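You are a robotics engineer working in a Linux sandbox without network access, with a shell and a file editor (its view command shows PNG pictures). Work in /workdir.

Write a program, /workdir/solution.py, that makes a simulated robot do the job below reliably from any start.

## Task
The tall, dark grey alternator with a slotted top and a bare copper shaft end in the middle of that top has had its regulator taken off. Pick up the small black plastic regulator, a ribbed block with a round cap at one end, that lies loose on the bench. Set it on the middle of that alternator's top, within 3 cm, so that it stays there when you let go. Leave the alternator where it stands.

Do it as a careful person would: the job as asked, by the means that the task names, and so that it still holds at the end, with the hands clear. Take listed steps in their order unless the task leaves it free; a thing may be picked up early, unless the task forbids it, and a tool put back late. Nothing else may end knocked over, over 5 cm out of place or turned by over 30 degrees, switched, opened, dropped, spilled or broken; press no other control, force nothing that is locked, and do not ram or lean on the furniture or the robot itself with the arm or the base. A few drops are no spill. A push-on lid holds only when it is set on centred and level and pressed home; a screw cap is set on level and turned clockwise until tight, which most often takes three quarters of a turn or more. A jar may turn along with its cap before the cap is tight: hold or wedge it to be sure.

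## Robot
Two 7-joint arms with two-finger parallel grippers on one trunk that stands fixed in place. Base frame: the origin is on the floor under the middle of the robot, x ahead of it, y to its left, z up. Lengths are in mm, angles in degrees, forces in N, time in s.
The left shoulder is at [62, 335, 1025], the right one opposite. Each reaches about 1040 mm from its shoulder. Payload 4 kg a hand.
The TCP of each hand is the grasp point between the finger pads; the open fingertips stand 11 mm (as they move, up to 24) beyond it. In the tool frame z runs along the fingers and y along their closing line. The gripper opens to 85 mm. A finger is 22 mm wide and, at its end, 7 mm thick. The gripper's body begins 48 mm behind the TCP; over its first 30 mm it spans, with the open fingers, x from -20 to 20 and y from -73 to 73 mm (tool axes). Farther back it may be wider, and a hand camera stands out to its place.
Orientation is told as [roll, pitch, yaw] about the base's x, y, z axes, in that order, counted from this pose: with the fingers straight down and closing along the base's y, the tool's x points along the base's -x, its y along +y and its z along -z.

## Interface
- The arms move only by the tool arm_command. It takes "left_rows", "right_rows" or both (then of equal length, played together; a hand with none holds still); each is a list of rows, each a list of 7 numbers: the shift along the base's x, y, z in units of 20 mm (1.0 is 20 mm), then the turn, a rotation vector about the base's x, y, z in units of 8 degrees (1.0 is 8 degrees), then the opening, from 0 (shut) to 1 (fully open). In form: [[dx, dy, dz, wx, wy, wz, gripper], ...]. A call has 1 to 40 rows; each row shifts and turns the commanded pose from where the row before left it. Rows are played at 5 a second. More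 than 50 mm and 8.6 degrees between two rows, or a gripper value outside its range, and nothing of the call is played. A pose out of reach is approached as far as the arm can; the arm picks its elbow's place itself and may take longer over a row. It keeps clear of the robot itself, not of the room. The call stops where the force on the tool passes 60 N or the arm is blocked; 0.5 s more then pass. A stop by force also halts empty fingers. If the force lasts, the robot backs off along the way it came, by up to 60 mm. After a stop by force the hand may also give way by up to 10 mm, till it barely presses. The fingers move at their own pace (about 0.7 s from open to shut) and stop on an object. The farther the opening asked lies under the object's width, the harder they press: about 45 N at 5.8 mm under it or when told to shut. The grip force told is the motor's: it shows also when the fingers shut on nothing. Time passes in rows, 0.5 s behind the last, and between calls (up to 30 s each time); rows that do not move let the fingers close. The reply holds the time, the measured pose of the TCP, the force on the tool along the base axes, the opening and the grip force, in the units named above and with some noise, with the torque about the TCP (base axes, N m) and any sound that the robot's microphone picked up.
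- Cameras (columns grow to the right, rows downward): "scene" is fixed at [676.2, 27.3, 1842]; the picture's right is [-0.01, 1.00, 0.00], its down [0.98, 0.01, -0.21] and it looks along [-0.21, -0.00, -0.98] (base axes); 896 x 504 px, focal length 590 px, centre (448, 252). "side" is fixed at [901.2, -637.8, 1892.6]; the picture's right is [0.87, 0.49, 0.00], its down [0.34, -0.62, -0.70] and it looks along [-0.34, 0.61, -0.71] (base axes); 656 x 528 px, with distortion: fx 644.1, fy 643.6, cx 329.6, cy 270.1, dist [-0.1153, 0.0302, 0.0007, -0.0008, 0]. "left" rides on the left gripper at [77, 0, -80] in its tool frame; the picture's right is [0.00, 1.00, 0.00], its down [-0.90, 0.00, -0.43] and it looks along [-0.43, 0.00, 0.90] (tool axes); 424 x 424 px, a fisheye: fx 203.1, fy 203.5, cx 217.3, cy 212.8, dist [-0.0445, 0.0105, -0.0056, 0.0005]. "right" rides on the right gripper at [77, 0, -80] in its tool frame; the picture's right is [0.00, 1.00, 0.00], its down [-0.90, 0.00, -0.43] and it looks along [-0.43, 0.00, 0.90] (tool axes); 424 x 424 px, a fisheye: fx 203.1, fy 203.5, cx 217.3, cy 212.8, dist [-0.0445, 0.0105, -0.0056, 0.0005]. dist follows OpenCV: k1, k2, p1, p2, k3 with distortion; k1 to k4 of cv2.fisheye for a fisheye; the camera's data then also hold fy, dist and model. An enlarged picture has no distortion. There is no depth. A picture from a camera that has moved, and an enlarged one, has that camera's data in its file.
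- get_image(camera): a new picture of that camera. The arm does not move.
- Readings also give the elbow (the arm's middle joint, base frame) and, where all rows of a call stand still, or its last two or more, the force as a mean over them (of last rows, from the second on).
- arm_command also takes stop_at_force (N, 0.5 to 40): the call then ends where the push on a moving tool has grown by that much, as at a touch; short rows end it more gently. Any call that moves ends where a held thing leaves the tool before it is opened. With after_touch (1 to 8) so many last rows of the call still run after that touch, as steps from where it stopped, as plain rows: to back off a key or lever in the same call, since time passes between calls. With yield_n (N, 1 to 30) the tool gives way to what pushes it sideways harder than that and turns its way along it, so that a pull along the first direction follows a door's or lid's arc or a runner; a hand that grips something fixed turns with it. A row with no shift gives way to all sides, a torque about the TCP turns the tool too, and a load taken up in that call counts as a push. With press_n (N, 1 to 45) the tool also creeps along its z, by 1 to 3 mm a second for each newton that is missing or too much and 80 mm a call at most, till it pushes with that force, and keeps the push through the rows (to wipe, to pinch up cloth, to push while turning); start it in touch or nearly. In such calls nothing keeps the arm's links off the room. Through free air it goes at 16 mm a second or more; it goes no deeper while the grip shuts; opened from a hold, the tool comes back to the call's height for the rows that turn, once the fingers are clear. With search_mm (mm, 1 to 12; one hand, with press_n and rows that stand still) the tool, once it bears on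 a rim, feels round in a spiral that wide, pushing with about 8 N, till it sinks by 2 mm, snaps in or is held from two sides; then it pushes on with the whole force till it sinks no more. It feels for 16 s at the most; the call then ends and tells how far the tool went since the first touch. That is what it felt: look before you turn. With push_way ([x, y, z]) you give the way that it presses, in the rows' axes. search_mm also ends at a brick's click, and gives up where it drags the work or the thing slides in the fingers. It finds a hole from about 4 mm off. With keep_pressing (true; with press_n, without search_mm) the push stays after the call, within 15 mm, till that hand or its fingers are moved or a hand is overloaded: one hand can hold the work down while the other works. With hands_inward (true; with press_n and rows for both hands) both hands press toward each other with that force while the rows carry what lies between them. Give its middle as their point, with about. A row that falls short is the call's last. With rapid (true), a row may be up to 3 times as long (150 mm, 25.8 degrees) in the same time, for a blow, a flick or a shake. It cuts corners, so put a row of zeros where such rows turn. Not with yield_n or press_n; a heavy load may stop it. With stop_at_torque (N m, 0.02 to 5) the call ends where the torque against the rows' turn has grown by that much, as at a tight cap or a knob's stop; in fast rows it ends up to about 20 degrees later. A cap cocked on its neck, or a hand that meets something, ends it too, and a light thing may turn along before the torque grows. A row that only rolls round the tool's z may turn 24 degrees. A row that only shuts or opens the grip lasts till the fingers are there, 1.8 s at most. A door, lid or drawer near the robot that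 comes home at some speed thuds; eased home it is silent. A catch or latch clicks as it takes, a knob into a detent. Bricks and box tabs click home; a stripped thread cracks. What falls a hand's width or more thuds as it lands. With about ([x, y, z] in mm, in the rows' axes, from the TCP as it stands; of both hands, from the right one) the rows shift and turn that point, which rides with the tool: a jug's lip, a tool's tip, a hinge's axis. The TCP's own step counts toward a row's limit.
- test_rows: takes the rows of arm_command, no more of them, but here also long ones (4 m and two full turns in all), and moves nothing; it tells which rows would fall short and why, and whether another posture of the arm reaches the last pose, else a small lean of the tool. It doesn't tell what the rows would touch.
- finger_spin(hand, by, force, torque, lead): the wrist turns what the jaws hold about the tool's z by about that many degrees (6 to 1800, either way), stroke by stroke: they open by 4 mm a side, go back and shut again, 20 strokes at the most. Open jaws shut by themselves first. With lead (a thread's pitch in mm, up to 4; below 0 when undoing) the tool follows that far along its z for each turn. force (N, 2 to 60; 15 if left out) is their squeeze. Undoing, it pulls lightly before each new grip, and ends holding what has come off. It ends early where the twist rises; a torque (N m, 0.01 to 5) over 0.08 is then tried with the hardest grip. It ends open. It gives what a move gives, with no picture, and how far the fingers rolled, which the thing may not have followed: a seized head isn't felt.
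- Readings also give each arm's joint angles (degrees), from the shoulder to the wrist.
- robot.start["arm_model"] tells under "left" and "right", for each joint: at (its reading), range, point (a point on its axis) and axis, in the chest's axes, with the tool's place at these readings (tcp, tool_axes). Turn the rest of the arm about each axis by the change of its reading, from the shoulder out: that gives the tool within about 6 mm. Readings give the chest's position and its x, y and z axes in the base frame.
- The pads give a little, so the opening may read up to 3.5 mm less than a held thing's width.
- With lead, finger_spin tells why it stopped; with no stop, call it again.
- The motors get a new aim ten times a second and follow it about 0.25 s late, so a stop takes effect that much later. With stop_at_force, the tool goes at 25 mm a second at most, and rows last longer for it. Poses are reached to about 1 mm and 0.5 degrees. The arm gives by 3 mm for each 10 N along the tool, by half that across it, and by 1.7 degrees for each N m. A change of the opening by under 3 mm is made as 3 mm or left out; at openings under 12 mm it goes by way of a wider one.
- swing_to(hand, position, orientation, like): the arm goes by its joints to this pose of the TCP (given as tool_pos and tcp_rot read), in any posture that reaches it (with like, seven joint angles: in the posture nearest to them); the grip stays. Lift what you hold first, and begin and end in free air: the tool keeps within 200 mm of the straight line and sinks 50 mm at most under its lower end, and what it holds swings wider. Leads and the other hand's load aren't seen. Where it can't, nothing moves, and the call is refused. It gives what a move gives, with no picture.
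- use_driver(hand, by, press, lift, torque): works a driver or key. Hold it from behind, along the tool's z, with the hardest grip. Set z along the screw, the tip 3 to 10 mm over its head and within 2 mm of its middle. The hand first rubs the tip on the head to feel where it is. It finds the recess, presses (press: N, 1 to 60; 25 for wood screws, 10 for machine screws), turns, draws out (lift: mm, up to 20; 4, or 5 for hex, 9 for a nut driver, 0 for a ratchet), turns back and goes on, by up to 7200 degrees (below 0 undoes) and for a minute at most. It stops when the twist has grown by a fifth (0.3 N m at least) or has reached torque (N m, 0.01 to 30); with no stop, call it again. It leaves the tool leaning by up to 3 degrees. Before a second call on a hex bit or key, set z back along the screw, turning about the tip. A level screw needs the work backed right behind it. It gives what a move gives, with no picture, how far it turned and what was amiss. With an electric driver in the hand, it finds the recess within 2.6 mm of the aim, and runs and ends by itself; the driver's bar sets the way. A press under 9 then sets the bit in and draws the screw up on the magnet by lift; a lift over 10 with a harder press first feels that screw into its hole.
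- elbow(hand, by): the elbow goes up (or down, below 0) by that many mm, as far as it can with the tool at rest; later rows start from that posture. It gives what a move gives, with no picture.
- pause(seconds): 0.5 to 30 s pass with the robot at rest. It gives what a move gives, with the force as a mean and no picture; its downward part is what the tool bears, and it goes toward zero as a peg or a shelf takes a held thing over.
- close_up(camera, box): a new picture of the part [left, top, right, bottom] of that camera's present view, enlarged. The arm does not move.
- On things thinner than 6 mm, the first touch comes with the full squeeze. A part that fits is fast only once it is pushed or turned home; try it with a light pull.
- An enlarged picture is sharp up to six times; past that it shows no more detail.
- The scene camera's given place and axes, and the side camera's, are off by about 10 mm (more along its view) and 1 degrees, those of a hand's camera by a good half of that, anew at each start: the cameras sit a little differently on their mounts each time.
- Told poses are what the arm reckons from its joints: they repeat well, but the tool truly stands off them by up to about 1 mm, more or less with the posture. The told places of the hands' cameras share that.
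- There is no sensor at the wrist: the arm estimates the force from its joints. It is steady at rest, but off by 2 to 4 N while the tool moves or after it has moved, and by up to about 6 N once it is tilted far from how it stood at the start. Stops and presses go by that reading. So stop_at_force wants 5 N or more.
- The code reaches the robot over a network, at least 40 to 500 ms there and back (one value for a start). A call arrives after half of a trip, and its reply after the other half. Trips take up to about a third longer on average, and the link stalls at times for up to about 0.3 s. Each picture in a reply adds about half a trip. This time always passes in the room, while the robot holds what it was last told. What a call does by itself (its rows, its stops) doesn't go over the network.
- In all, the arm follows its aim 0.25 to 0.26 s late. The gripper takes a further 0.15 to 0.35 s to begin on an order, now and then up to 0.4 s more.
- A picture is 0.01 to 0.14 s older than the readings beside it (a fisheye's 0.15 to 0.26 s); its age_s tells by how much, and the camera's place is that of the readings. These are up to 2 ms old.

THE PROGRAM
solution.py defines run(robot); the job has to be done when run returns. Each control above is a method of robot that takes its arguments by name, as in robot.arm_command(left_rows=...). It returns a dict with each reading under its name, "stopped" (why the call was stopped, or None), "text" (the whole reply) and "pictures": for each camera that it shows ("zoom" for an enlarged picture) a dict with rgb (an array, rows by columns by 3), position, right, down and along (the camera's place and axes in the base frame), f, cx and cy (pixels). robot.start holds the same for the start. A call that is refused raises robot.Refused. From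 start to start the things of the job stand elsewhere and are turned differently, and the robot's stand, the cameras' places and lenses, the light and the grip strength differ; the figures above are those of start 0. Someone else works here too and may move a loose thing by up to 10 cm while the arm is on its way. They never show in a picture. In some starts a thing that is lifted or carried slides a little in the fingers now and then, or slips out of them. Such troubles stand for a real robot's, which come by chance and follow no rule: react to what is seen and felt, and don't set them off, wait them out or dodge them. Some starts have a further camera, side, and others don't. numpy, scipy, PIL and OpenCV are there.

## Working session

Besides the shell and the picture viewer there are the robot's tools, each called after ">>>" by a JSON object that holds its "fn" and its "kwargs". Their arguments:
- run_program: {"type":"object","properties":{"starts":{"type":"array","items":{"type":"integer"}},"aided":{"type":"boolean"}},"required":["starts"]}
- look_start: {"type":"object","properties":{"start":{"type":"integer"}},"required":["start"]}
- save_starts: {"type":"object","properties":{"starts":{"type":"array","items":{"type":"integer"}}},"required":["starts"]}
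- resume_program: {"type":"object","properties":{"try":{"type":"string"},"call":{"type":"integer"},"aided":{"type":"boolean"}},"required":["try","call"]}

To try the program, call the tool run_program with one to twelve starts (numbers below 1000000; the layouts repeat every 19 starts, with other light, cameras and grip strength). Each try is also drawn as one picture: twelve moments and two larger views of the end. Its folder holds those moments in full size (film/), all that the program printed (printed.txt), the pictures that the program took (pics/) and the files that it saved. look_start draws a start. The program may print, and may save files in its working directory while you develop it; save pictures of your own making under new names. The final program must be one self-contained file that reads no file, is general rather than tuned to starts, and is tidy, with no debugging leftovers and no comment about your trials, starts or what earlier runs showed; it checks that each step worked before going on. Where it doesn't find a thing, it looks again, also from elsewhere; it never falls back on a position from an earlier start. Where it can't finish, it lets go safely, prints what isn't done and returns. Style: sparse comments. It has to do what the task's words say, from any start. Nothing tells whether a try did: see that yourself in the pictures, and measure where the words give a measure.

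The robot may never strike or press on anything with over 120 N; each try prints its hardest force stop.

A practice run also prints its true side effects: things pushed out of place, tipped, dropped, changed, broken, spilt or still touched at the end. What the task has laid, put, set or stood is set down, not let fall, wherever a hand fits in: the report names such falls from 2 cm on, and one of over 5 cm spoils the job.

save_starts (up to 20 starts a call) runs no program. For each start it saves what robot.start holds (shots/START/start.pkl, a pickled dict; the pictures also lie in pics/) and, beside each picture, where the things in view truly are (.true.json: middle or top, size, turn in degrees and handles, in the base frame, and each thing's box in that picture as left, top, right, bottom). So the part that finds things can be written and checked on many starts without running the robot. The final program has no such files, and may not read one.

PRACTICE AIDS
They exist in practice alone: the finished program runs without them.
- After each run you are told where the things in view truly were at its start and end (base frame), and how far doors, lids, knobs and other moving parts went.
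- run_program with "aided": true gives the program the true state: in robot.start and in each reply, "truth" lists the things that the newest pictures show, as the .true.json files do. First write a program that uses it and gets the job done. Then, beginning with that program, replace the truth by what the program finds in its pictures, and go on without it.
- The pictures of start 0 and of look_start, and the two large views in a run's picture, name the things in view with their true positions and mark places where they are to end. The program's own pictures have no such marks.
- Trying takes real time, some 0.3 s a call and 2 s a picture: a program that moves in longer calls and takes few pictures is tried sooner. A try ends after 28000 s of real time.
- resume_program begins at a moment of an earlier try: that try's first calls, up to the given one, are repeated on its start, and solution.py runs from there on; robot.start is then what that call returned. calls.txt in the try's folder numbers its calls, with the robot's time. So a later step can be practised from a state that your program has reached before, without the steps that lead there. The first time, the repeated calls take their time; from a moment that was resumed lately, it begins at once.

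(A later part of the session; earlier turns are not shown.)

>>> {"fn": "run_program", "kwargs": {"starts": [103,104,105,106,107,108]}}

```text
start 103: the program ran to its end; ended at 445 s after 148 calls; force stops 0; side effects: none; picture: runs/045_start103/film.png
truly, at the start (base frame, mm): spare regulator middle [661.0, 76.0, 894.0], turned -86.0 degrees; dirty alternator middle [625.0, -108.0, 956.0], turned -78.0 degrees; red test probe middle [534.0, 1.0, 885.0], turned -22.0 degrees; red test lead middle [501.0, 35.0, 831.0]; cross bit middle [563.0, 260.0, 890.0], turned -103.0 degrees; cross bit middle [563.0, 274.0, 890.0], turned -105.0 degrees; red tool tin middle [571.0, 262.0, 892.0], turned -19.0 degrees; wrench socket middle [737.0, 113.0, 1070.0], turned to 0.0 degrees (shut 0.0, open 360.0); multimeter dial middle [653.0, 162.0, 915.0], turned to 0.0 degrees (shut -100.0, open 100.0); flat bit middle [602.0, 246.0, 890.0], turned -114.0 degrees; black test probe middle [569.0, -61.0, 885.0], turned -26.0 degrees; flat bit middle [601.0, 257.0, 890.0], turned -117.0 degrees; black test lead middle [501.0, 4.0, 806.0]; digital multimeter middle [662.0, 163.0, 901.0], turned -86.0 degrees; yellow hold button middle [678.0, 184.0, 912.0], slid to -0.0 (shut 0.0, open 2.0); red tin lid middle [591.0, 319.0, 892.0], turned to 180.0 degrees (shut 0.0, open 180.0)
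truly, at the end (base frame, mm): spare regulator middle [629.0, -108.0, 1037.0], turned -83.0 degrees; dirty alternator middle [625.0, -108.0, 956.0], turned -78.0 degrees; cordless impact wrench middle [769.0, -7.0, 1013.0], turned 105.0 degrees; wrench socket middle [737.0, 113.0, 1070.0], turned to 0.0 degrees (shut 0.0, open 360.0); battery release button middle [761.0, 24.0, 914.0], slid to -0.0 (shut 0.0, open 2.0); black test probe middle [569.0, -61.0, 885.0], turned -26.0 degrees; red test probe middle [534.0, 1.0, 885.0], turned -22.0 degrees; wrench battery middle [774.0, -24.0, 901.0], turned 105.0 degrees; multimeter dial middle [653.0, 162.0, 915.0], turned to 0.0 degrees (shut -100.0, open 100.0); small nut middle [754.0, -90.0, 882.0], turned -90.0 degrees; vented cover middle [739.0, -155.0, 891.0], turned -82.0 degrees; yellow hold button middle [678.0, 184.0, 912.0], slid to -0.0 (shut 0.0, open 2.0); digital multimeter middle [662.0, 163.0, 901.0], turned -86.0 degrees; claw rotor middle [901.0, -93.0, 944.0], turned -120.0 degrees; red spray button middle [727.0, 334.0, 1079.0], slid to -0.0 (shut 0.0, open 2.0); big LED bulb middle [979.0, 22.0, 996.0], turned -90.0 degrees
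truly, parts that move: wrench socket turns from 0 (shut) to 360 (open) degrees: 0 at the start, 0 to 0 on the way, 0 at the end; multimeter dial turns from -100 (shut) to 100 (open) degrees: 0 at the start, 0 to 0 on the way, 0 at the end; yellow hold button slides from 0 (shut) to 2 (open) mm: -0 at the start, -0 to -0 on the way, -0 at the end; red tin lid turns from 0 (shut) to 180 (open) degrees: 180 at the start, 180 to 180 on the way, 180 at the end; wrench trigger slides from 0 (shut) to 7 (open) mm: -0 at the start, -0 to -0 on the way, -0 at the end; battery release button slides from 0 (shut) to 2 (open) mm: -0 at the start, -0 to -0 on the way, -0 at the end; red spray button slides from 0 (shut) to 2 (open) mm: -0 at the start, -0 to -0 on the way, -0 at the end
Not yet: the hand was stopped on its way.
Done: the regulator rests on the alternator, 4 mm from the middle.

start 104: the program ran to its end; ended at 245 s after 78 calls; force stops 0; side effects: none; picture: runs/045_start104/film.png
truly, at the start (base frame, mm): spare regulator middle [713.0, 80.0, 894.0], turned -85.0 degrees; dirty alternator middle [675.0, -58.0, 956.0], turned -78.0 degrees; red test probe middle [584.0, 51.0, 885.0], turned -22.0 degrees; black test probe middle [619.0, -11.0, 885.0], turned -26.0 degrees; red test lead middle [551.0, 85.0, 831.0]; cross bit middle [613.0, 310.0, 890.0], turned -103.0 degrees; cross bit middle [613.0, 324.0, 890.0], turned -105.0 degrees; red tool tin middle [621.0, 312.0, 892.0], turned -19.0 degrees; flat bit middle [652.0, 296.0, 890.0], turned -114.0 degrees
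truly, at the end (base frame, mm): spare regulator middle [680.0, -57.0, 1037.0], turned -82.0 degrees; dirty alternator middle [675.0, -58.0, 956.0], turned -78.0 degrees; cordless impact wrench middle [819.0, 43.0, 1013.0], turned 105.0 degrees; wrench socket middle [787.0, 163.0, 1070.0], turned to 0.0 degrees (shut 0.0, open 360.0); black test probe middle [619.0, -11.0, 885.0], turned -26.0 degrees; red test probe middle [584.0, 51.0, 885.0], turned -22.0 degrees; vented cover middle [789.0, -105.0, 891.0], turned -82.0 degrees; wrench battery middle [824.0, 26.0, 901.0], turned 105.0 degrees; small nut middle [804.0, -40.0, 882.0], turned -90.0 degrees; multimeter dial middle [703.0, 212.0, 915.0], turned to 0.0 degrees (shut -100.0, open 100.0); red test lead middle [551.0, 85.0, 831.0]; digital multimeter middle [712.0, 213.0, 901.0], turned -86.0 degrees; claw rotor middle [951.0, -43.0, 944.0], turned -120.0 degrees; black test lead middle [551.0, 54.0, 806.0]; plain cover middle [892.0, -166.0, 898.0], turned -89.0 degrees; hand impact driver middle [659.0, -314.0, 895.0], turned -75.0 degrees
truly, parts that move: wrench trigger slides from 0 (shut) to 7 (open) mm: -0 at the start, -0 to -0 on the way, -0 at the end; wrench socket turns from 0 (shut) to 360 (open) degrees: 0 at the start, 0 to 0 on the way, 0 at the end; multimeter dial turns from -100 (shut) to 100 (open) degrees: 0 at the start, 0 to 0 on the way, 0 at the end; red spray button slides from 0 (shut) to 2 (open) mm: -0 at the start, -0 to -0 on the way, -0 at the end; red tin lid turns from 0 (shut) to 180 (open) degrees: 180 at the start, 180 to 180 on the way, 180 at the end; battery release button slides from 0 (shut) to 2 (open) mm: -0 at the start, -0 to -0 on the way, -0 at the end
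Done: the regulator rests on the alternator, 5 mm from the middle.

start 105: the program ran to its end; ended at 253 s after 82 calls; force stops 0; side effects: none; picture: runs/045_start105/film.png
truly, at the start (base frame, mm): spare regulator middle [752.0, 111.0, 894.0], turned -16.0 degrees; dirty alternator middle [725.0, -58.0, 956.0], turned -78.0 degrees; red test probe middle [634.0, 51.0, 885.0], turned -22.0 degrees; black test probe middle [669.0, -11.0, 885.0], turned -26.0 degrees
truly, at the end (base frame, mm): spare regulator middle [729.0, -56.0, 1037.0], turned -1.0 degrees; dirty alternator middle [725.0, -58.0, 956.0], turned -78.0 degrees; wrench socket middle [837.0, 163.0, 1070.0], turned to 0.0 degrees (shut 0.0, open 360.0); cordless impact wrench middle [869.0, 43.0, 1013.0], turned 105.0 degrees; red test probe middle [634.0, 51.0, 885.0], turned -22.0 degrees; black test probe middle [669.0, -11.0, 885.0], turned -26.0 degrees; multimeter dial middle [753.0, 212.0, 915.0], turned to 0.0 degrees (shut -100.0, open 100.0); battery release button middle [861.0, 74.0, 914.0], slid to -0.0 (shut 0.0, open 2.0); digital multimeter middle [762.0, 213.0, 901.0], turned -86.0 degrees; wrench battery middle [874.0, 27.0, 901.0], turned 105.0 degrees; red test lead middle [601.0, 85.0, 831.0]; vented cover middle [839.0, -105.0, 891.0], turned -82.0 degrees; small nut middle [854.0, -40.0, 882.0], turned -90.0 degrees; black test lead middle [601.0, 54.0, 806.0]; red spray button middle [827.0, 384.0, 1079.0], slid to -0.0 (shut 0.0, open 2.0); flat bit middle [702.0, 296.0, 890.0], turned -113.0 degrees
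truly, parts that move: red tin lid turns from 0 (shut) to 180 (open) degrees: 180 at the start, 180 to 180 on the way, 180 at the end; red spray button slides from 0 (shut) to 2 (open) mm: -0 at the start, -0 to -0 on the way, -0 at the end; multimeter dial turns from -100 (shut) to 100 (open) degrees: 0 at the start, 0 to 0 on the way, 0 at the end; wrench socket turns from 0 (shut) to 360 (open) degrees: 0 at the start, 0 to 0 on the way, 0 at the end; battery release button slides from 0 (shut) to 2 (open) mm: -0 at the start, -0 to -0 on the way, -0 at the end; wrench trigger slides from 0 (shut) to 7 (open) mm: -0 at the start, -0 to -0 on the way, -0 at the end
Done: the regulator rests on the alternator, 4 mm from the middle.

start 106: the program ran to its end; ended at 265 s after 83 calls; force stops 0; side effects: none; picture: runs/045_start106/film.png
truly, at the start (base frame, mm): spare regulator middle [738.0, 155.0, 894.0], turned 0.0 degrees; dirty alternator middle [725.0, -8.0, 956.0], turned -78.0 degrees; red test probe middle [634.0, 101.0, 885.0], turned -22.0 degrees; cross bit middle [663.0, 360.0, 890.0], turned -103.0 degrees; cross bit middle [663.0, 374.0, 890.0], turned -105.0 degrees; red tool tin middle [671.0, 362.0, 892.0], turned -19.0 degrees; red test lead middle [602.0, 135.0, 831.0]; flat bit middle [702.0, 346.0, 890.0], turned -114.0 degrees; flat bit middle [701.0, 357.0, 890.0], turned -117.0 degrees
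truly, at the end (base frame, mm): spare regulator middle [727.0, -7.0, 1037.0], turned 53.0 degrees; dirty alternator middle [725.0, -8.0, 956.0], turned -78.0 degrees; wrench socket middle [837.0, 213.0, 1070.0], turned to 0.0 degrees (shut 0.0, open 360.0); cordless impact wrench middle [870.0, 93.0, 1013.0], turned 105.0 degrees; black test probe middle [669.0, 39.0, 885.0], turned -26.0 degrees; red test probe middle [634.0, 101.0, 885.0], turned -22.0 degrees; battery release button middle [861.0, 124.0, 914.0], slid to -0.0 (shut 0.0, open 2.0); multimeter dial middle [753.0, 262.0, 915.0], turned to 0.0 degrees (shut -100.0, open 100.0); wrench battery middle [874.0, 76.0, 901.0], turned 105.0 degrees; vented cover middle [839.0, -55.0, 891.0], turned -82.0 degrees; digital multimeter middle [762.0, 263.0, 901.0], turned -86.0 degrees; small nut middle [854.0, 10.0, 882.0], turned -90.0 degrees; yellow hold button middle [778.0, 284.0, 912.0], slid to -0.0 (shut 0.0, open 2.0); red test lead middle [602.0, 135.0, 831.0]; black test lead middle [602.0, 104.0, 806.0]; red spray button middle [827.0, 434.0, 1079.0], slid to -0.0 (shut 0.0, open 2.0)
truly, parts that move: wrench trigger slides from 0 (shut) to 7 (open) mm: -0 at the start, -0 to -0 on the way, -0 at the end; wrench socket turns from 0 (shut) to 360 (open) degrees: 0 at the start, 0 to 0 on the way, 0 at the end; battery release button slides from 0 (shut) to 2 (open) mm: -0 at the start, -0 to -0 on the way, -0 at the end; multimeter dial turns from -100 (shut) to 100 (open) degrees: 0 at the start, 0 to 0 on the way, 0 at the end; yellow hold button slides from 0 (shut) to 2 (open) mm: -0 at the start, -0 to -0 on the way, -0 at the end; red spray button slides from 0 (shut) to 2 (open) mm: -0 at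 the start, -0 to -0 on the way, -0 at the end; red tin lid turns from 0 (shut) to 180 (open) degrees: 180 at the start, 180 to 180 on the way, 180 at the end
Done: the regulator rests on the alternator, 2 mm from the middle.

start 107: the program ran to its end; ended at 235 s after 78 calls; force stops 0; side effects: none; picture: runs/045_start107/film.png
truly, at the start (base frame, mm): spare regulator middle [691.0, 60.0, 894.0], turned 10.0 degrees; dirty alternator middle [675.0, -108.0, 956.0], turned -78.0 degrees; red test probe middle [584.0, 1.0, 885.0], turned -22.0 degrees; cross bit middle [613.0, 260.0, 890.0], turned -103.0 degrees; black test probe middle [619.0, -61.0, 885.0], turned -26.0 degrees; red test lead middle [551.0, 35.0, 831.0]; cross bit middle [613.0, 274.0, 890.0], turned -105.0 degrees; red tool tin middle [621.0, 262.0, 892.0], turned -19.0 degrees; flat bit middle [652.0, 246.0, 890.0], turned -114.0 degrees; flat bit middle [651.0, 257.0, 890.0], turned -117.0 degrees; multimeter dial middle [703.0, 162.0, 915.0], turned to 0.0 degrees (shut -100.0, open 100.0); black test lead middle [551.0, 4.0, 806.0]; red tin lid middle [641.0, 319.0, 892.0], turned to 180.0 degrees (shut 0.0, open 180.0)
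truly, at the end (base frame, mm): spare regulator middle [679.0, -106.0, 1037.0], turned 55.0 degrees; dirty alternator middle [675.0, -108.0, 956.0], turned -78.0 degrees; wrench socket middle [787.0, 113.0, 1070.0], turned to 0.0 degrees (shut 0.0, open 360.0); cordless impact wrench middle [819.0, -7.0, 1013.0], turned 105.0 degrees; black test probe middle [619.0, -61.0, 885.0], turned -26.0 degrees; red test probe middle [584.0, 1.0, 885.0], turned -22.0 degrees; multimeter dial middle [703.0, 162.0, 915.0], turned to 0.0 degrees (shut -100.0, open 100.0); wrench battery middle [824.0, -24.0, 901.0], turned 105.0 degrees; vented cover middle [789.0, -155.0, 891.0], turned -82.0 degrees; digital multimeter middle [712.0, 163.0, 901.0], turned -86.0 degrees; red test lead middle [551.0, 35.0, 831.0]; red spray button middle [777.0, 334.0, 1079.0], slid to -0.0 (shut 0.0, open 2.0); black test lead middle [551.0, 4.0, 806.0]; claw rotor middle [951.0, -93.0, 944.0], turned -120.0 degrees; flat bit middle [652.0, 246.0, 890.0], turned -114.0 degrees; flat bit middle [651.0, 257.0, 890.0], turned -117.0 degrees
truly, parts that move: multimeter dial turns from -100 (shut) to 100 (open) degrees: 0 at the start, 0 to 0 on the way, 0 at the end; red tin lid turns from 0 (shut) to 180 (open) degrees: 180 at the start, 180 to 180 on the way, 180 at the end; wrench socket turns from 0 (shut) to 360 (open) degrees: 0 at the start, 0 to 0 on the way, 0 at the end; wrench trigger slides from 0 (shut) to 7 (open) mm: -0 at the start, -0 to -0 on the way, -0 at the end; red spray button slides from 0 (shut) to 2 (open) mm: -0 at the start, -0 to -0 on the way, -0 at the end; battery release button slides from 0 (shut) to 2 (open) mm: -0 at the start, -0 to -0 on the way, -0 at the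 end
Done: the regulator rests on the alternator, 4 mm from the middle.

start 108: the program ran to its end; ended at 243 s after 79 calls; force stops 0; side effects: none; picture: runs/045_start108/film.png
truly, at the start (base frame, mm): spare regulator middle [758.0, 86.0, 894.0], turned 179.0 degrees; dirty alternator middle [725.0, -58.0, 956.0], turned -78.0 degrees
truly, at the end (base frame, mm): spare regulator middle [730.0, -60.0, 1037.0], turned -153.0 degrees; dirty alternator middle [725.0, -58.0, 956.0], turned -78.0 degrees; cordless impact wrench middle [869.0, 43.0, 1013.0], turned 105.0 degrees; wrench socket middle [837.0, 163.0, 1070.0], turned to 0.0 degrees (shut 0.0, open 360.0); black test probe middle [669.0, -11.0, 885.0], turned -26.0 degrees; red test probe middle [634.0, 51.0, 885.0], turned -22.0 degrees; vented cover middle [839.0, -105.0, 891.0], turned -82.0 degrees; red test lead middle [601.0, 85.0, 831.0]; small nut middle [854.0, -40.0, 882.0], turned -90.0 degrees; wrench battery middle [874.0, 26.0, 901.0], turned 105.0 degrees; multimeter dial middle [753.0, 212.0, 915.0], turned to 0.0 degrees (shut -100.0, open 100.0); black test lead middle [601.0, 54.0, 806.0]; digital multimeter middle [762.0, 213.0, 901.0], turned -86.0 degrees; hand impact driver middle [709.0, -314.0, 895.0], turned -75.0 degrees
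truly, parts that move: wrench trigger slides from 0 (shut) to 7 (open) mm: -0 at the start, -0 to -0 on the way, -0 at the end; wrench socket turns from 0 (shut) to 360 (open) degrees: 0 at the start, 0 to 0 on the way, 0 at the end; multimeter dial turns from -100 (shut) to 100 (open) degrees: 0 at the start, 0 to 0 on the way, 0 at the end; red spray button slides from 0 (shut) to 2 (open) mm: -0 at the start, -0 to -0 on the way, -0 at the end; red tin lid turns from 0 (shut) to 180 (open) degrees: 180 at the start, 180 to 180 on the way, 180 at the end; battery release button slides from 0 (shut) to 2 (open) mm: -0 at the start, -0 to -0 on the way, -0 at the end
Done: the regulator rests on the alternator, 4 mm from the middle.
```

View /workdir/runs/044_start97/film.png

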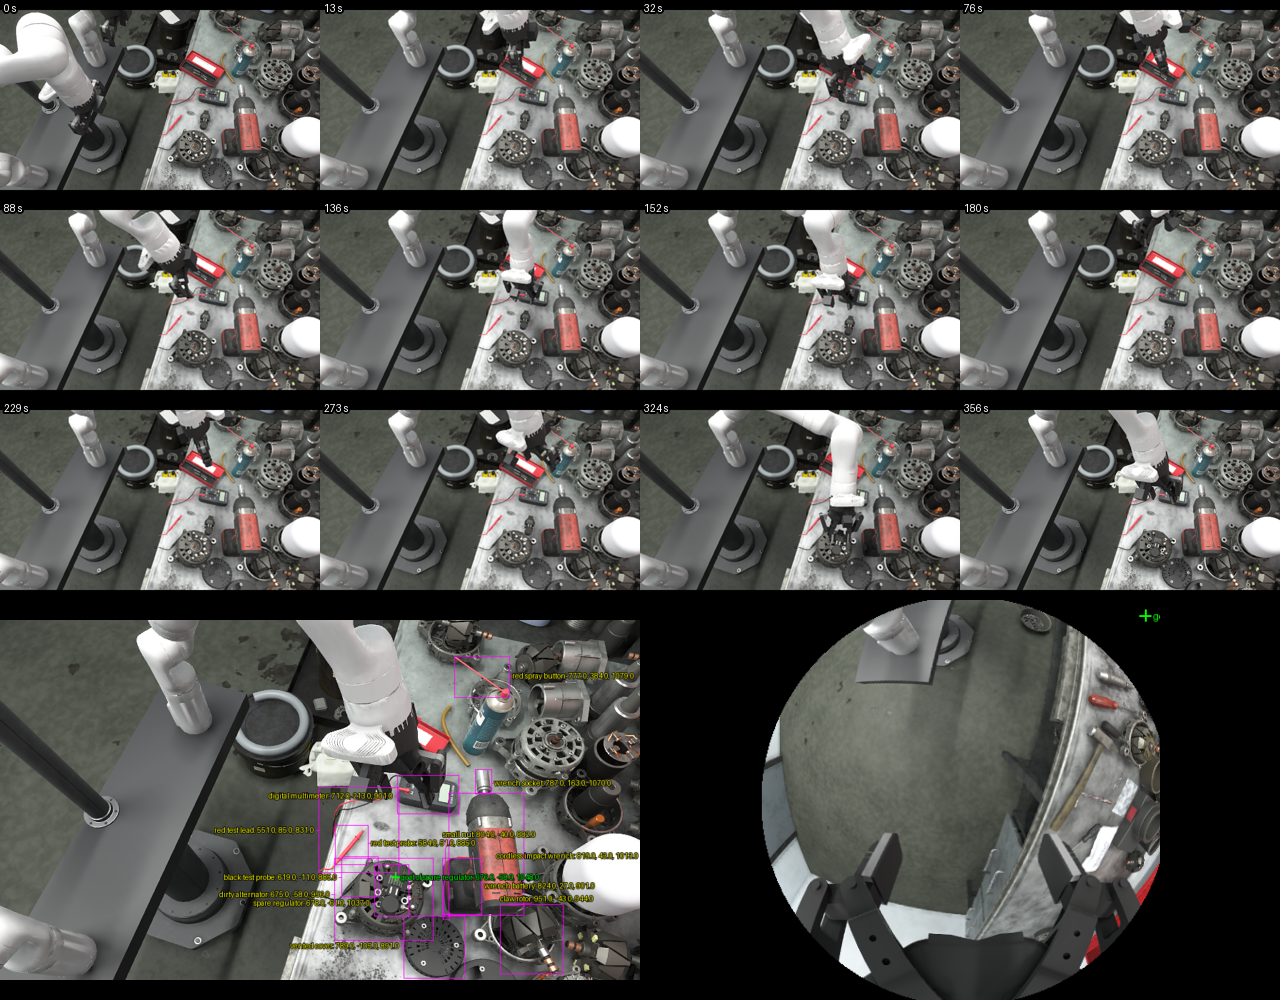

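View /workdir/runs/045_start103/film.png

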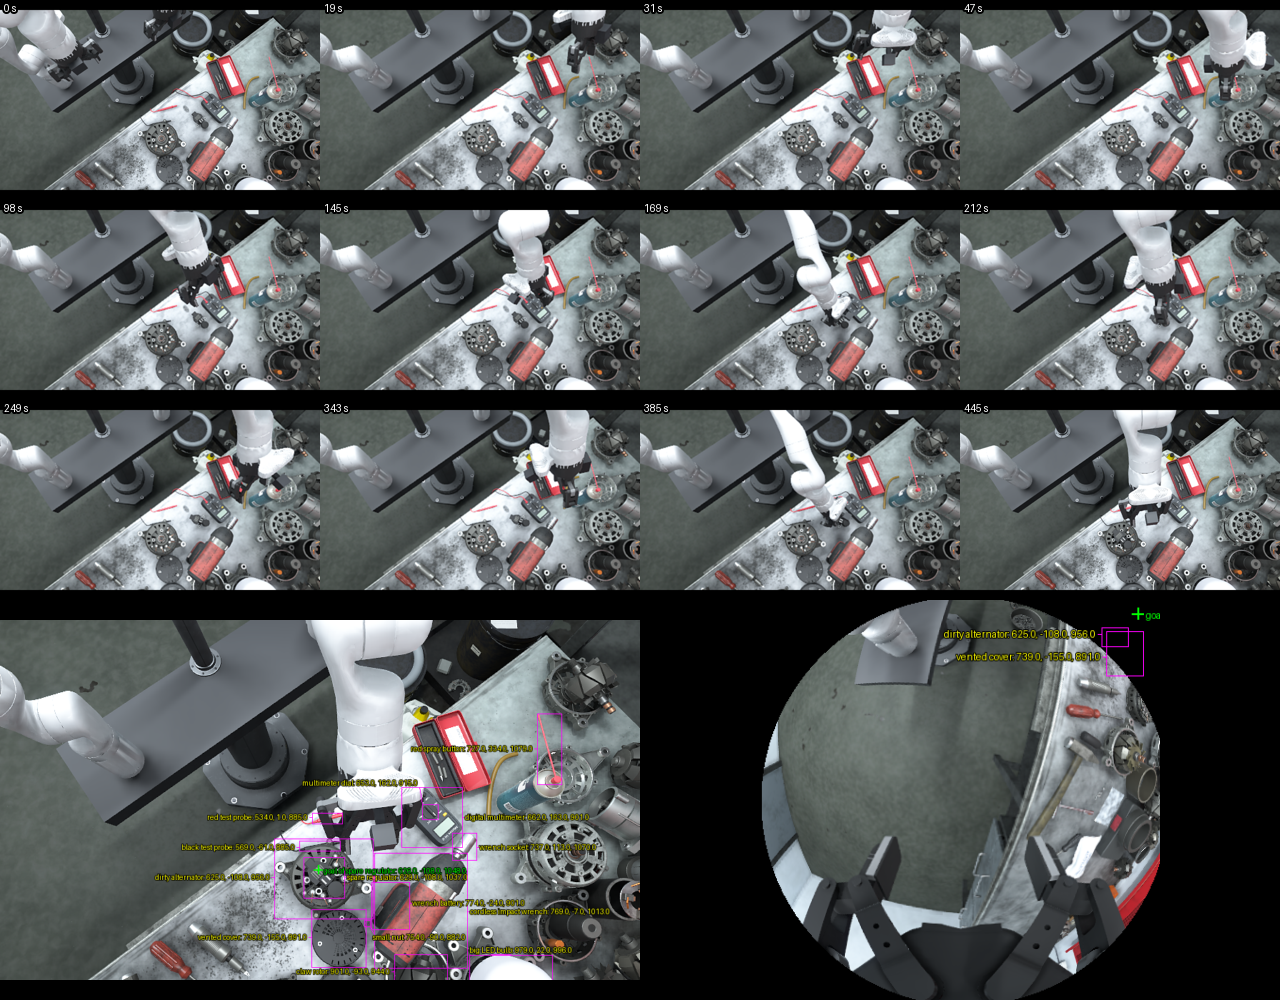

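```bash
cd /workdir; md5sum solution.py; ls runs/045_start103; sed -n 48,80p runs/045_start103/calls.txt | cut -c1-220; ls runs/045_start103/pics | grep png | tr '\n' ' '
```

```text
88e03d2851c24bb9f437b807bb5668a1  solution.py
calls.txt
film
film.png
pics
printed.txt
solution.py
48 106.7 s arm_command
49 107.0 s close_up
50 137.3 s test_rows
51 139.7 s arm_command
52 145.3 s arm_command
53 149.8 s arm_command
54 153.6 s arm_command
55 155.5 s arm_command
56 157.3 s elbow
57 158.4 s arm_command
58 158.7 s close_up
59 169.0 s arm_command
60 170.2 s arm_command
61 170.4 s close_up
62 181.0 s arm_command
63 182.3 s arm_command
64 186.4 s arm_command
65 188.2 s arm_command
66 189.4 s pause
67 198.2 s arm_command
68 204.8 s arm_command
69 208.5 s arm_command
70 212.4 s arm_command
71 214.9 s arm_command
72 216.1 s arm_command
73 216.3 s get_image
74 218.6 s arm_command
75 220.5 s arm_command
76 220.8 s get_image
77 222.3 s arm_command
78 223.4 s arm_command
79 223.7 s get_image
80 226.2 s arm_command
000_left.png 000_right.png 000_scene.png 000_side.png 006_left.png 010_left.png 013_left.png 017_left.png 021_left.png 024_left.png 028_left.png 031_left.png 035_left.png 039_left.png 043_left.png 046_left.png 056_zoom.png 061_zoom.png 073_zoom.png 077_zoom.png 092_left.png 095_left.png 098_left.png 102_left.png 105_left.png 108_left.png 112_left.png 115_left.png 118_left.png 122_left.png 125_left.png 128_left.png 136_zoom.png 140_zoom.png 150_zoom.png 153_zoom.png 160_zoom.png 163_zoom.png 168_zoom.png 172_zoom.png 177_zoom.png 
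```

```bash
cd /workdir; cp solution.py dev/final_v40.py; cat > solution.py <<'E'
def run(robot):
    s = robot.start
    print(s.get("stopped"), s["left_tool_pos"], s["left_grip_width"], s["left_ft_force"])
    print(s["text"][:900])
E
```

```text
(no output)
```

>>> {"fn": "resume_program", "kwargs": {"try": "045_start103", "call": 64}}

```text
start 103: the program ran to its end; ended at 187 s after 0 calls; force stops 0; side effects: none; picture: runs/046_start103/film.png
truly, at the start (base frame, mm): spare regulator middle [661.0, 76.0, 894.0], turned -86.0 degrees; dirty alternator middle [625.0, -108.0, 956.0], turned -78.0 degrees; red test probe middle [534.0, 1.0, 885.0], turned -22.0 degrees; red test lead middle [501.0, 35.0, 831.0]; cross bit middle [563.0, 260.0, 890.0], turned -103.0 degrees; cross bit middle [563.0, 274.0, 890.0], turned -105.0 degrees; red tool tin middle [571.0, 262.0, 892.0], turned -19.0 degrees; wrench socket middle [737.0, 113.0, 1070.0], turned to 0.0 degrees (shut 0.0, open 360.0); multimeter dial middle [653.0, 162.0, 915.0], turned to 0.0 degrees (shut -100.0, open 100.0); flat bit middle [602.0, 246.0, 890.0], turned -114.0 degrees; black test probe middle [569.0, -61.0, 885.0], turned -26.0 degrees; flat bit middle [601.0, 257.0, 890.0], turned -117.0 degrees; black test lead middle [501.0, 4.0, 806.0]; digital multimeter middle [662.0, 163.0, 901.0], turned -86.0 degrees; yellow hold button middle [678.0, 184.0, 912.0], slid to -0.0 (shut 0.0, open 2.0); red tin lid middle [591.0, 319.0, 892.0], turned to 180.0 degrees (shut 0.0, open 180.0)
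truly, at the end (base frame, mm): spare regulator middle [661.0, 73.0, 894.0], turned -62.0 degrees; dirty alternator middle [625.0, -108.0, 956.0], turned -78.0 degrees; multimeter dial middle [653.0, 162.0, 915.0], turned to 0.0 degrees (shut -100.0, open 100.0); digital multimeter middle [662.0, 163.0, 901.0], turned -86.0 degrees; yellow hold button middle [678.0, 184.0, 912.0], slid to -0.0 (shut 0.0, open 2.0); battery release button middle [761.0, 24.0, 914.0], slid to -0.0 (shut 0.0, open 2.0); red test probe middle [534.0, 1.0, 885.0], turned -22.0 degrees; wrench trigger middle [766.0, 4.0, 1020.0], slid to -0.0 (shut 0.0, open 7.0); wrench socket middle [737.0, 113.0, 1070.0], turned to 0.0 degrees (shut 0.0, open 360.0); black test probe middle [569.0, -61.0, 885.0], turned -26.0 degrees; wrench battery middle [774.0, -24.0, 901.0], turned 105.0 degrees; cordless impact wrench middle [769.0, -7.0, 1013.0], turned 105.0 degrees; red test lead middle [501.0, 35.0, 831.0]; flat bit middle [602.0, 246.0, 890.0], turned -114.0 degrees; flat bit middle [601.0, 257.0, 890.0], turned -117.0 degrees; small nut middle [754.0, -90.0, 882.0], turned -90.0 degrees
truly, parts that move: wrench socket turns from 0 (shut) to 360 (open) degrees: 0 at the start, 0 to 0 on the way, 0 at the end; multimeter dial turns from -100 (shut) to 100 (open) degrees: 0 at the start, 0 to 0 on the way, 0 at the end; yellow hold button slides from 0 (shut) to 2 (open) mm: -0 at the start, -0 to -0 on the way, -0 at the end; red tin lid turns from 0 (shut) to 180 (open) degrees: 180 at the start, 180 to 180 on the way, 180 at the end; wrench trigger slides from 0 (shut) to 7 (open) mm: -0 at the start, -0 to -0 on the way, -0 at the end; battery release button slides from 0 (shut) to 2 (open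) mm: -0 at the start, -0 to -0 on the way, -0 at the end; red spray button slides from 0 (shut) to 2 (open) mm: -0 at the start, -0 to -0 on the way, -0 at the end
stopped in row 3 (left hand): the held thing left the tool; the commanded pose is now the measured one [637.9, 70.2, 949.8] 15.2 [-0.7, 0.7, -0.3]
clock: 186.4
left_tool_pos: [637.9, 70.2, 949.8]
left_tcp_rot: [-0.8, 28.8, -166.8]
left_ft_force: [-0.7, 0.7, -0.3]
left_moment: [0.03, 0.05, -0.16]
left_grip_width: 15.2
left_grasp_force: 1.8
left_joint angles: [46.7, 36.7, 21.1, 81.9, 11.8, 43.5, -52.4]
left_elbow: [238.0, 149.9, 1361.1]
right_tool_pos: [300.1, -621.2, 1220.5]
right_tcp_rot: [-0.2, -0.1, -79.9]
right_ft_force: [0.0, -1.7, -0.1]
right_moment: [0.26, -0.16, 0.02]
right_grip_width: 85.2
right_grasp_force: 0.1
right_joint angles: [-18.8, 11.7, 43.7, 63.8, -8.2, 107.6, 159.5]
right_elbow: [141.8, -365.8, 1436.1]
left joints allow a turn about the tool's z of: [260.0, -170.0]
chest position: [0.1, 0.0, 1024.9]
chest axes: [[1.0, 0.0, 0.0], [0.0, 1.0, 0.0], [0.0, 0.0, 1.0]]
stopped in row 3 (left hand): the held thing left the tool; the commanded pose is now the measured one
```

```bash
cd /workdir; cp dev/final_v40.py solution.py; md5sum solution.py
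```

```text
88e03d2851c24bb9f437b807bb5668a1  solution.py
```

>>> {"fn": "run_program", "kwargs": {"starts": [41837,77214,130455,268901,503322,918276]}}

```text
start 41837: the program ran to its end; ended at 243 s after 88 calls; force stops 0; side effects: none; picture: runs/047_start41837/film.png
truly, at the start (base frame, mm): spare regulator middle [766.0, 129.0, 894.0], turned 89.0 degrees; dirty alternator middle [625.0, -58.0, 956.0], turned -78.0 degrees; red test probe middle [534.0, 51.0, 885.0], turned -22.0 degrees; red test lead middle [501.0, 85.0, 831.0]; black test probe middle [569.0, -11.0, 885.0], turned -26.0 degrees; cross bit middle [563.0, 310.0, 890.0], turned -103.0 degrees; wrench socket middle [737.0, 163.0, 1070.0], turned to 0.0 degrees (shut 0.0, open 360.0); red tool tin middle [571.0, 312.0, 892.0], turned -19.0 degrees; cross bit middle [563.0, 324.0, 890.0], turned -105.0 degrees; multimeter dial middle [653.0, 212.0, 915.0], turned to 0.0 degrees (shut -100.0, open 100.0); black test lead middle [501.0, 54.0, 806.0]; flat bit middle [602.0, 296.0, 890.0], turned -114.0 degrees; flat bit middle [601.0, 307.0, 890.0], turned -117.0 degrees; digital multimeter middle [662.0, 213.0, 901.0], turned -86.0 degrees; red tin lid middle [591.0, 369.0, 892.0], turned to 180.0 degrees (shut 0.0, open 180.0)
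truly, at the end (base frame, mm): spare regulator middle [624.0, -57.0, 1037.0], turned 74.0 degrees; dirty alternator middle [625.0, -58.0, 956.0], turned -78.0 degrees; cordless impact wrench middle [769.0, 43.0, 1013.0], turned 105.0 degrees; wrench socket middle [737.0, 163.0, 1070.0], turned to 0.0 degrees (shut 0.0, open 360.0); black test probe middle [569.0, -11.0, 885.0], turned -26.0 degrees; battery release button middle [761.0, 74.0, 914.0], slid to -0.0 (shut 0.0, open 2.0); vented cover middle [739.0, -105.0, 891.0], turned -82.0 degrees; wrench battery middle [774.0, 26.0, 901.0], turned 105.0 degrees; red test probe middle [534.0, 51.0, 885.0], turned -22.0 degrees; claw rotor middle [901.0, -43.0, 944.0], turned -120.0 degrees; multimeter dial middle [653.0, 212.0, 915.0], turned to 0.0 degrees (shut -100.0, open 100.0); plain cover middle [842.0, -166.0, 898.0], turned -89.0 degrees; front housing middle [878.0, -15.0, 900.0], turned -90.0 degrees; digital multimeter middle [662.0, 213.0, 901.0], turned -86.0 degrees; big LED bulb middle [979.0, 72.0, 996.0], turned -90.0 degrees; rear housing middle [785.0, -278.0, 917.0], turned 98.0 degrees
truly, parts that move: wrench socket turns from 0 (shut) to 360 (open) degrees: 0 at the start, 0 to 0 on the way, 0 at the end; multimeter dial turns from -100 (shut) to 100 (open) degrees: 0 at the start, 0 to 0 on the way, 0 at the end; red tin lid turns from 0 (shut) to 180 (open) degrees: 180 at the start, 180 to 180 on the way, 180 at the end; wrench trigger slides from 0 (shut) to 7 (open) mm: -0 at the start, -0 to -0 on the way, -0 at the end; battery release button slides from 0 (shut) to 2 (open) mm: -0 at the start, -0 to -0 on the way, -0 at the end; red spray button slides from 0 (shut) to 2 (open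) mm: -0 at the start, -0 to -0 on the way, -0 at the end; wrench direction switch slides from -3 (shut) to 3 (open) mm: -3 at the start, -3 to -3 on the way, -3 at the end
Done: the regulator rests on the alternator, 2 mm from the middle.

start 77214: the program ran to its end; ended at 236 s after 80 calls; force stops 0; side effects: none; picture: runs/047_start77214/film.png
truly, at the start (base frame, mm): spare regulator middle [708.0, 111.0, 894.0], turned -105.0 degrees; dirty alternator middle [675.0, -58.0, 956.0], turned -78.0 degrees; red test probe middle [584.0, 51.0, 885.0], turned -22.0 degrees; black test probe middle [619.0, -11.0, 885.0], turned -26.0 degrees; red test lead middle [551.0, 85.0, 831.0]; cross bit middle [613.0, 310.0, 890.0], turned -103.0 degrees; cross bit middle [613.0, 324.0, 890.0], turned -105.0 degrees; red tool tin middle [621.0, 312.0, 892.0], turned -19.0 degrees
truly, at the end (base frame, mm): spare regulator middle [681.0, -58.0, 1037.0], turned -88.0 degrees; dirty alternator middle [675.0, -58.0, 956.0], turned -78.0 degrees; cordless impact wrench middle [819.0, 43.0, 1013.0], turned 105.0 degrees; wrench socket middle [787.0, 163.0, 1070.0], turned to 0.0 degrees (shut 0.0, open 360.0); black test probe middle [619.0, -11.0, 885.0], turned -26.0 degrees; red test probe middle [584.0, 51.0, 885.0], turned -22.0 degrees; vented cover middle [789.0, -105.0, 891.0], turned -82.0 degrees; wrench battery middle [824.0, 26.0, 901.0], turned 105.0 degrees; small nut middle [804.0, -40.0, 882.0], turned -90.0 degrees; multimeter dial middle [703.0, 212.0, 915.0], turned to 0.0 degrees (shut -100.0, open 100.0); red test lead middle [551.0, 85.0, 831.0]; digital multimeter middle [712.0, 213.0, 901.0], turned -86.0 degrees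; claw rotor middle [951.0, -43.0, 944.0], turned -120.0 degrees; black test lead middle [551.0, 54.0, 806.0]; plain cover middle [892.0, -166.0, 898.0], turned -89.0 degrees; hand impact driver middle [659.0, -314.0, 895.0], turned -75.0 degrees
truly, parts that move: wrench trigger slides from 0 (shut) to 7 (open) mm: -0 at the start, -0 to -0 on the way, -0 at the end; wrench socket turns from 0 (shut) to 360 (open) degrees: 0 at the start, 0 to 0 on the way, 0 at the end; multimeter dial turns from -100 (shut) to 100 (open) degrees: 0 at the start, 0 to 0 on the way, 0 at the end; red spray button slides from 0 (shut) to 2 (open) mm: -0 at the start, -0 to -0 on the way, -0 at the end; red tin lid turns from 0 (shut) to 180 (open) degrees: 180 at the start, 180 to 180 on the way, 180 at the end; battery release button slides from 0 (shut) to 2 (open) mm: -0 at the start, -0 to -0 on the way, -0 at the end
Done: the regulator rests on the alternator, 6 mm from the middle.

start 130455: the program ran to its end; ended at 220 s after 78 calls; force stops 0; side effects: none; picture: runs/047_start130455/film.png
truly, at the start (base frame, mm): spare regulator middle [702.0, 91.0, 894.0], turned -85.0 degrees; dirty alternator middle [675.0, -58.0, 956.0], turned -78.0 degrees; red test probe middle [584.0, 51.0, 885.0], turned -22.0 degrees; red test lead middle [551.0, 85.0, 831.0]; black test probe middle [619.0, -11.0, 885.0], turned -26.0 degrees; cross bit middle [613.0, 310.0, 890.0], turned -103.0 degrees; cross bit middle [613.0, 324.0, 890.0], turned -105.0 degrees; red tool tin middle [621.0, 313.0, 892.0], turned -19.0 degrees; black test lead middle [551.0, 54.0, 806.0]; hand impact driver middle [659.0, -314.0, 895.0], turned -75.0 degrees; flat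 bit middle [652.0, 296.0, 890.0], turned -113.0 degrees; multimeter dial middle [703.0, 212.0, 915.0], turned to 0.0 degrees (shut -100.0, open 100.0)
truly, at the end (base frame, mm): spare regulator middle [679.0, -58.0, 1037.0], turned -85.0 degrees; dirty alternator middle [675.0, -58.0, 956.0], turned -78.0 degrees; cordless impact wrench middle [819.0, 43.0, 1013.0], turned 105.0 degrees; wrench socket middle [787.0, 163.0, 1070.0], turned to 0.0 degrees (shut 0.0, open 360.0); black test probe middle [619.0, -11.0, 885.0], turned -26.0 degrees; red test probe middle [584.0, 51.0, 885.0], turned -22.0 degrees; vented cover middle [789.0, -105.0, 891.0], turned -82.0 degrees; wrench battery middle [824.0, 27.0, 901.0], turned 105.0 degrees; small nut middle [804.0, -40.0, 882.0], turned -90.0 degrees; multimeter dial middle [703.0, 212.0, 915.0], turned to 0.0 degrees (shut -100.0, open 100.0); red test lead middle [551.0, 85.0, 831.0]; digital multimeter middle [712.0, 213.0, 901.0], turned -86.0 degrees; yellow hold button middle [728.0, 234.0, 912.0], slid to -0.0 (shut 0.0, open 2.0); claw rotor middle [951.0, -43.0, 944.0], turned -120.0 degrees; black test lead middle [551.0, 54.0, 806.0]; plain cover middle [893.0, -166.0, 898.0], turned -89.0 degrees
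truly, parts that move: multimeter dial turns from -100 (shut) to 100 (open) degrees: 0 at the start, 0 to 0 on the way, 0 at the end; wrench trigger slides from 0 (shut) to 7 (open) mm: -0 at the start, -0 to -0 on the way, -0 at the end; wrench socket turns from 0 (shut) to 360 (open) degrees: 0 at the start, 0 to 0 on the way, 0 at the end; yellow hold button slides from 0 (shut) to 2 (open) mm: -0 at the start, -0 to -0 on the way, -0 at the end; red spray button slides from 0 (shut) to 2 (open) mm: -0 at the start, -0 to -0 on the way, -0 at the end; red tin lid turns from 0 (shut) to 180 (open) degrees: 180 at the start, 180 to 180 on the way, 180 at the end; battery release button slides from 0 (shut) to 2 (open) mm: -0 at the start, -0 to -0 on the way, -0 at the end
Done: the regulator rests on the alternator, 4 mm from the middle.

start 268901: the program ran to its end; ended at 226 s after 80 calls; force stops 0; side effects: none; picture: runs/047_start268901/film.png
truly, at the start (base frame, mm): spare regulator middle [758.0, 86.0, 894.0], turned 179.0 degrees; dirty alternator middle [725.0, -58.0, 956.0], turned -78.0 degrees; red test probe middle [634.0, 51.0, 885.0], turned -22.0 degrees; black test probe middle [669.0, -11.0, 885.0], turned -26.0 degrees
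truly, at the end (base frame, mm): spare regulator middle [730.0, -61.0, 1037.0], turned -152.0 degrees; dirty alternator middle [725.0, -58.0, 956.0], turned -78.0 degrees; cordless impact wrench middle [869.0, 43.0, 1013.0], turned 105.0 degrees; wrench socket middle [837.0, 163.0, 1070.0], turned to 0.0 degrees (shut 0.0, open 360.0); black test probe middle [669.0, -11.0, 885.0], turned -26.0 degrees; red test probe middle [634.0, 51.0, 885.0], turned -22.0 degrees; vented cover middle [839.0, -105.0, 891.0], turned -82.0 degrees; battery release button middle [861.0, 74.0, 914.0], slid to -0.0 (shut 0.0, open 2.0); small nut middle [854.0, -40.0, 882.0], turned -90.0 degrees; red test lead middle [601.0, 85.0, 831.0]; wrench battery middle [874.0, 26.0, 901.0], turned 105.0 degrees; multimeter dial middle [753.0, 212.0, 915.0], turned to 0.0 degrees (shut -100.0, open 100.0); black test lead middle [601.0, 54.0, 806.0]; digital multimeter middle [762.0, 213.0, 901.0], turned -86.0 degrees; yellow hold button middle [778.0, 234.0, 912.0], slid to -0.0 (shut 0.0, open 2.0); hand impact driver middle [709.0, -314.0, 895.0], turned -75.0 degrees
truly, parts that move: wrench socket turns from 0 (shut) to 360 (open) degrees: 0 at the start, 0 to 0 on the way, 0 at the end; battery release button slides from 0 (shut) to 2 (open) mm: -0 at the start, -0 to -0 on the way, -0 at the end; multimeter dial turns from -100 (shut) to 100 (open) degrees: 0 at the start, 0 to 0 on the way, 0 at the end; yellow hold button slides from 0 (shut) to 2 (open) mm: -0 at the start, -0 to -0 on the way, -0 at the end; wrench trigger slides from 0 (shut) to 7 (open) mm: -0 at the start, -0 to -0 on the way, -0 at the end; red spray button slides from 0 (shut) to 2 (open) mm: -0 at the start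, -0 to -0 on the way, -0 at the end; red tin lid turns from 0 (shut) to 180 (open) degrees: 180 at the start, 180 to 180 on the way, 180 at the end
Done: the regulator rests on the alternator, 5 mm from the middle.

start 503322: the program ran to its end; ended at 245 s after 78 calls; force stops 0; side effects: none; picture: runs/047_start503322/film.png
truly, at the start (base frame, mm): spare regulator middle [691.0, 60.0, 894.0], turned 10.0 degrees; dirty alternator middle [675.0, -108.0, 956.0], turned -78.0 degrees; red test probe middle [584.0, 1.0, 885.0], turned -22.0 degrees; black test probe middle [619.0, -61.0, 885.0], turned -26.0 degrees; red test lead middle [551.0, 35.0, 831.0]; cross bit middle [613.0, 260.0, 890.0], turned -103.0 degrees; cross bit middle [613.0, 274.0, 890.0], turned -105.0 degrees; red tool tin middle [621.0, 262.0, 892.0], turned -19.0 degrees; flat bit middle [652.0, 246.0, 890.0], turned -114.0 degrees; flat bit middle [651.0, 257.0, 890.0], turned -117.0 degrees; multimeter dial middle [703.0, 162.0, 915.0], turned to 0.0 degrees (shut -100.0, open 100.0); black test lead middle [551.0, 4.0, 806.0]; wrench socket middle [787.0, 113.0, 1070.0], turned to 0.0 degrees (shut 0.0, open 360.0)
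truly, at the end (base frame, mm): spare regulator middle [676.0, -107.0, 1037.0], turned 56.0 degrees; dirty alternator middle [675.0, -108.0, 956.0], turned -78.0 degrees; wrench socket middle [787.0, 113.0, 1070.0], turned to 0.0 degrees (shut 0.0, open 360.0); cordless impact wrench middle [819.0, -7.0, 1013.0], turned 105.0 degrees; black test probe middle [619.0, -61.0, 885.0], turned -26.0 degrees; red test probe middle [584.0, 1.0, 885.0], turned -22.0 degrees; multimeter dial middle [703.0, 162.0, 915.0], turned to 0.0 degrees (shut -100.0, open 100.0); wrench battery middle [824.0, -24.0, 901.0], turned 105.0 degrees; vented cover middle [789.0, -155.0, 891.0], turned -82.0 degrees; small nut middle [804.0, -90.0, 882.0], turned -90.0 degrees; digital multimeter middle [712.0, 163.0, 901.0], turned -86.0 degrees; red test lead middle [551.0, 35.0, 831.0]; red spray button middle [777.0, 334.0, 1079.0], slid to -0.0 (shut 0.0, open 2.0); black test lead middle [551.0, 4.0, 806.0]; claw rotor middle [951.0, -93.0, 944.0], turned -120.0 degrees; flat bit middle [652.0, 246.0, 890.0], turned -114.0 degrees
truly, parts that move: multimeter dial turns from -100 (shut) to 100 (open) degrees: 0 at the start, 0 to 0 on the way, 0 at the end; wrench socket turns from 0 (shut) to 360 (open) degrees: 0 at the start, 0 to 0 on the way, 0 at the end; red spray button slides from 0 (shut) to 2 (open) mm: -0 at the start, -0 to -0 on the way, -0 at the end; wrench trigger slides from 0 (shut) to 7 (open) mm: -0 at the start, -0 to -0 on the way, -0 at the end; red tin lid turns from 0 (shut) to 180 (open) degrees: 180 at the start, 180 to 180 on the way, 180 at the end; battery release button slides from 0 (shut) to 2 (open) mm: -0 at the start, -0 to -0 on the way, -0 at the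 end
Done: the regulator rests on the alternator, 1 mm from the middle.

start 918276: the program ran to its end; ended at 252 s after 80 calls; force stops 0; side effects: none; picture: runs/047_start918276/film.png
truly, at the start (base frame, mm): spare regulator middle [752.0, 117.0, 894.0], turned 110.0 degrees; dirty alternator middle [725.0, -58.0, 956.0], turned -78.0 degrees; red test probe middle [634.0, 51.0, 885.0], turned -22.0 degrees; red test lead middle [601.0, 85.0, 831.0]
truly, at the end (base frame, mm): spare regulator middle [726.0, -57.0, 1037.0], turned 87.0 degrees; dirty alternator middle [725.0, -58.0, 956.0], turned -78.0 degrees; cordless impact wrench middle [869.0, 43.0, 1013.0], turned 105.0 degrees; wrench socket middle [837.0, 163.0, 1070.0], turned to 0.0 degrees (shut 0.0, open 360.0); black test probe middle [669.0, -11.0, 885.0], turned -26.0 degrees; red test probe middle [634.0, 51.0, 885.0], turned -22.0 degrees; vented cover middle [839.0, -105.0, 891.0], turned -82.0 degrees; battery release button middle [861.0, 74.0, 914.0], slid to -0.0 (shut 0.0, open 2.0); small nut middle [854.0, -40.0, 882.0], turned -90.0 degrees; red test lead middle [601.0, 85.0, 831.0]; wrench battery middle [874.0, 26.0, 901.0], turned 105.0 degrees; multimeter dial middle [753.0, 212.0, 915.0], turned to 0.0 degrees (shut -100.0, open 100.0); black test lead middle [601.0, 54.0, 806.0]; digital multimeter middle [762.0, 213.0, 901.0], turned -86.0 degrees; hand impact driver middle [709.0, -314.0, 895.0], turned -75.0 degrees
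truly, parts that move: wrench socket turns from 0 (shut) to 360 (open) degrees: 0 at the start, 0 to 0 on the way, 0 at the end; battery release button slides from 0 (shut) to 2 (open) mm: -0 at the start, -0 to -0 on the way, -0 at the end; multimeter dial turns from -100 (shut) to 100 (open) degrees: 0 at the start, 0 to 0 on the way, 0 at the end; wrench trigger slides from 0 (shut) to 7 (open) mm: -0 at the start, -0 to -0 on the way, -0 at the end; red spray button slides from 0 (shut) to 2 (open) mm: -0 at the start, -0 to -0 on the way, -0 at the end; red tin lid turns from 0 (shut) to 180 (open) degrees: 180 at the start, 180 to 180 on the way, 180 at the end
Done: the regulator rests on the alternator, 1 mm from the middle.
```

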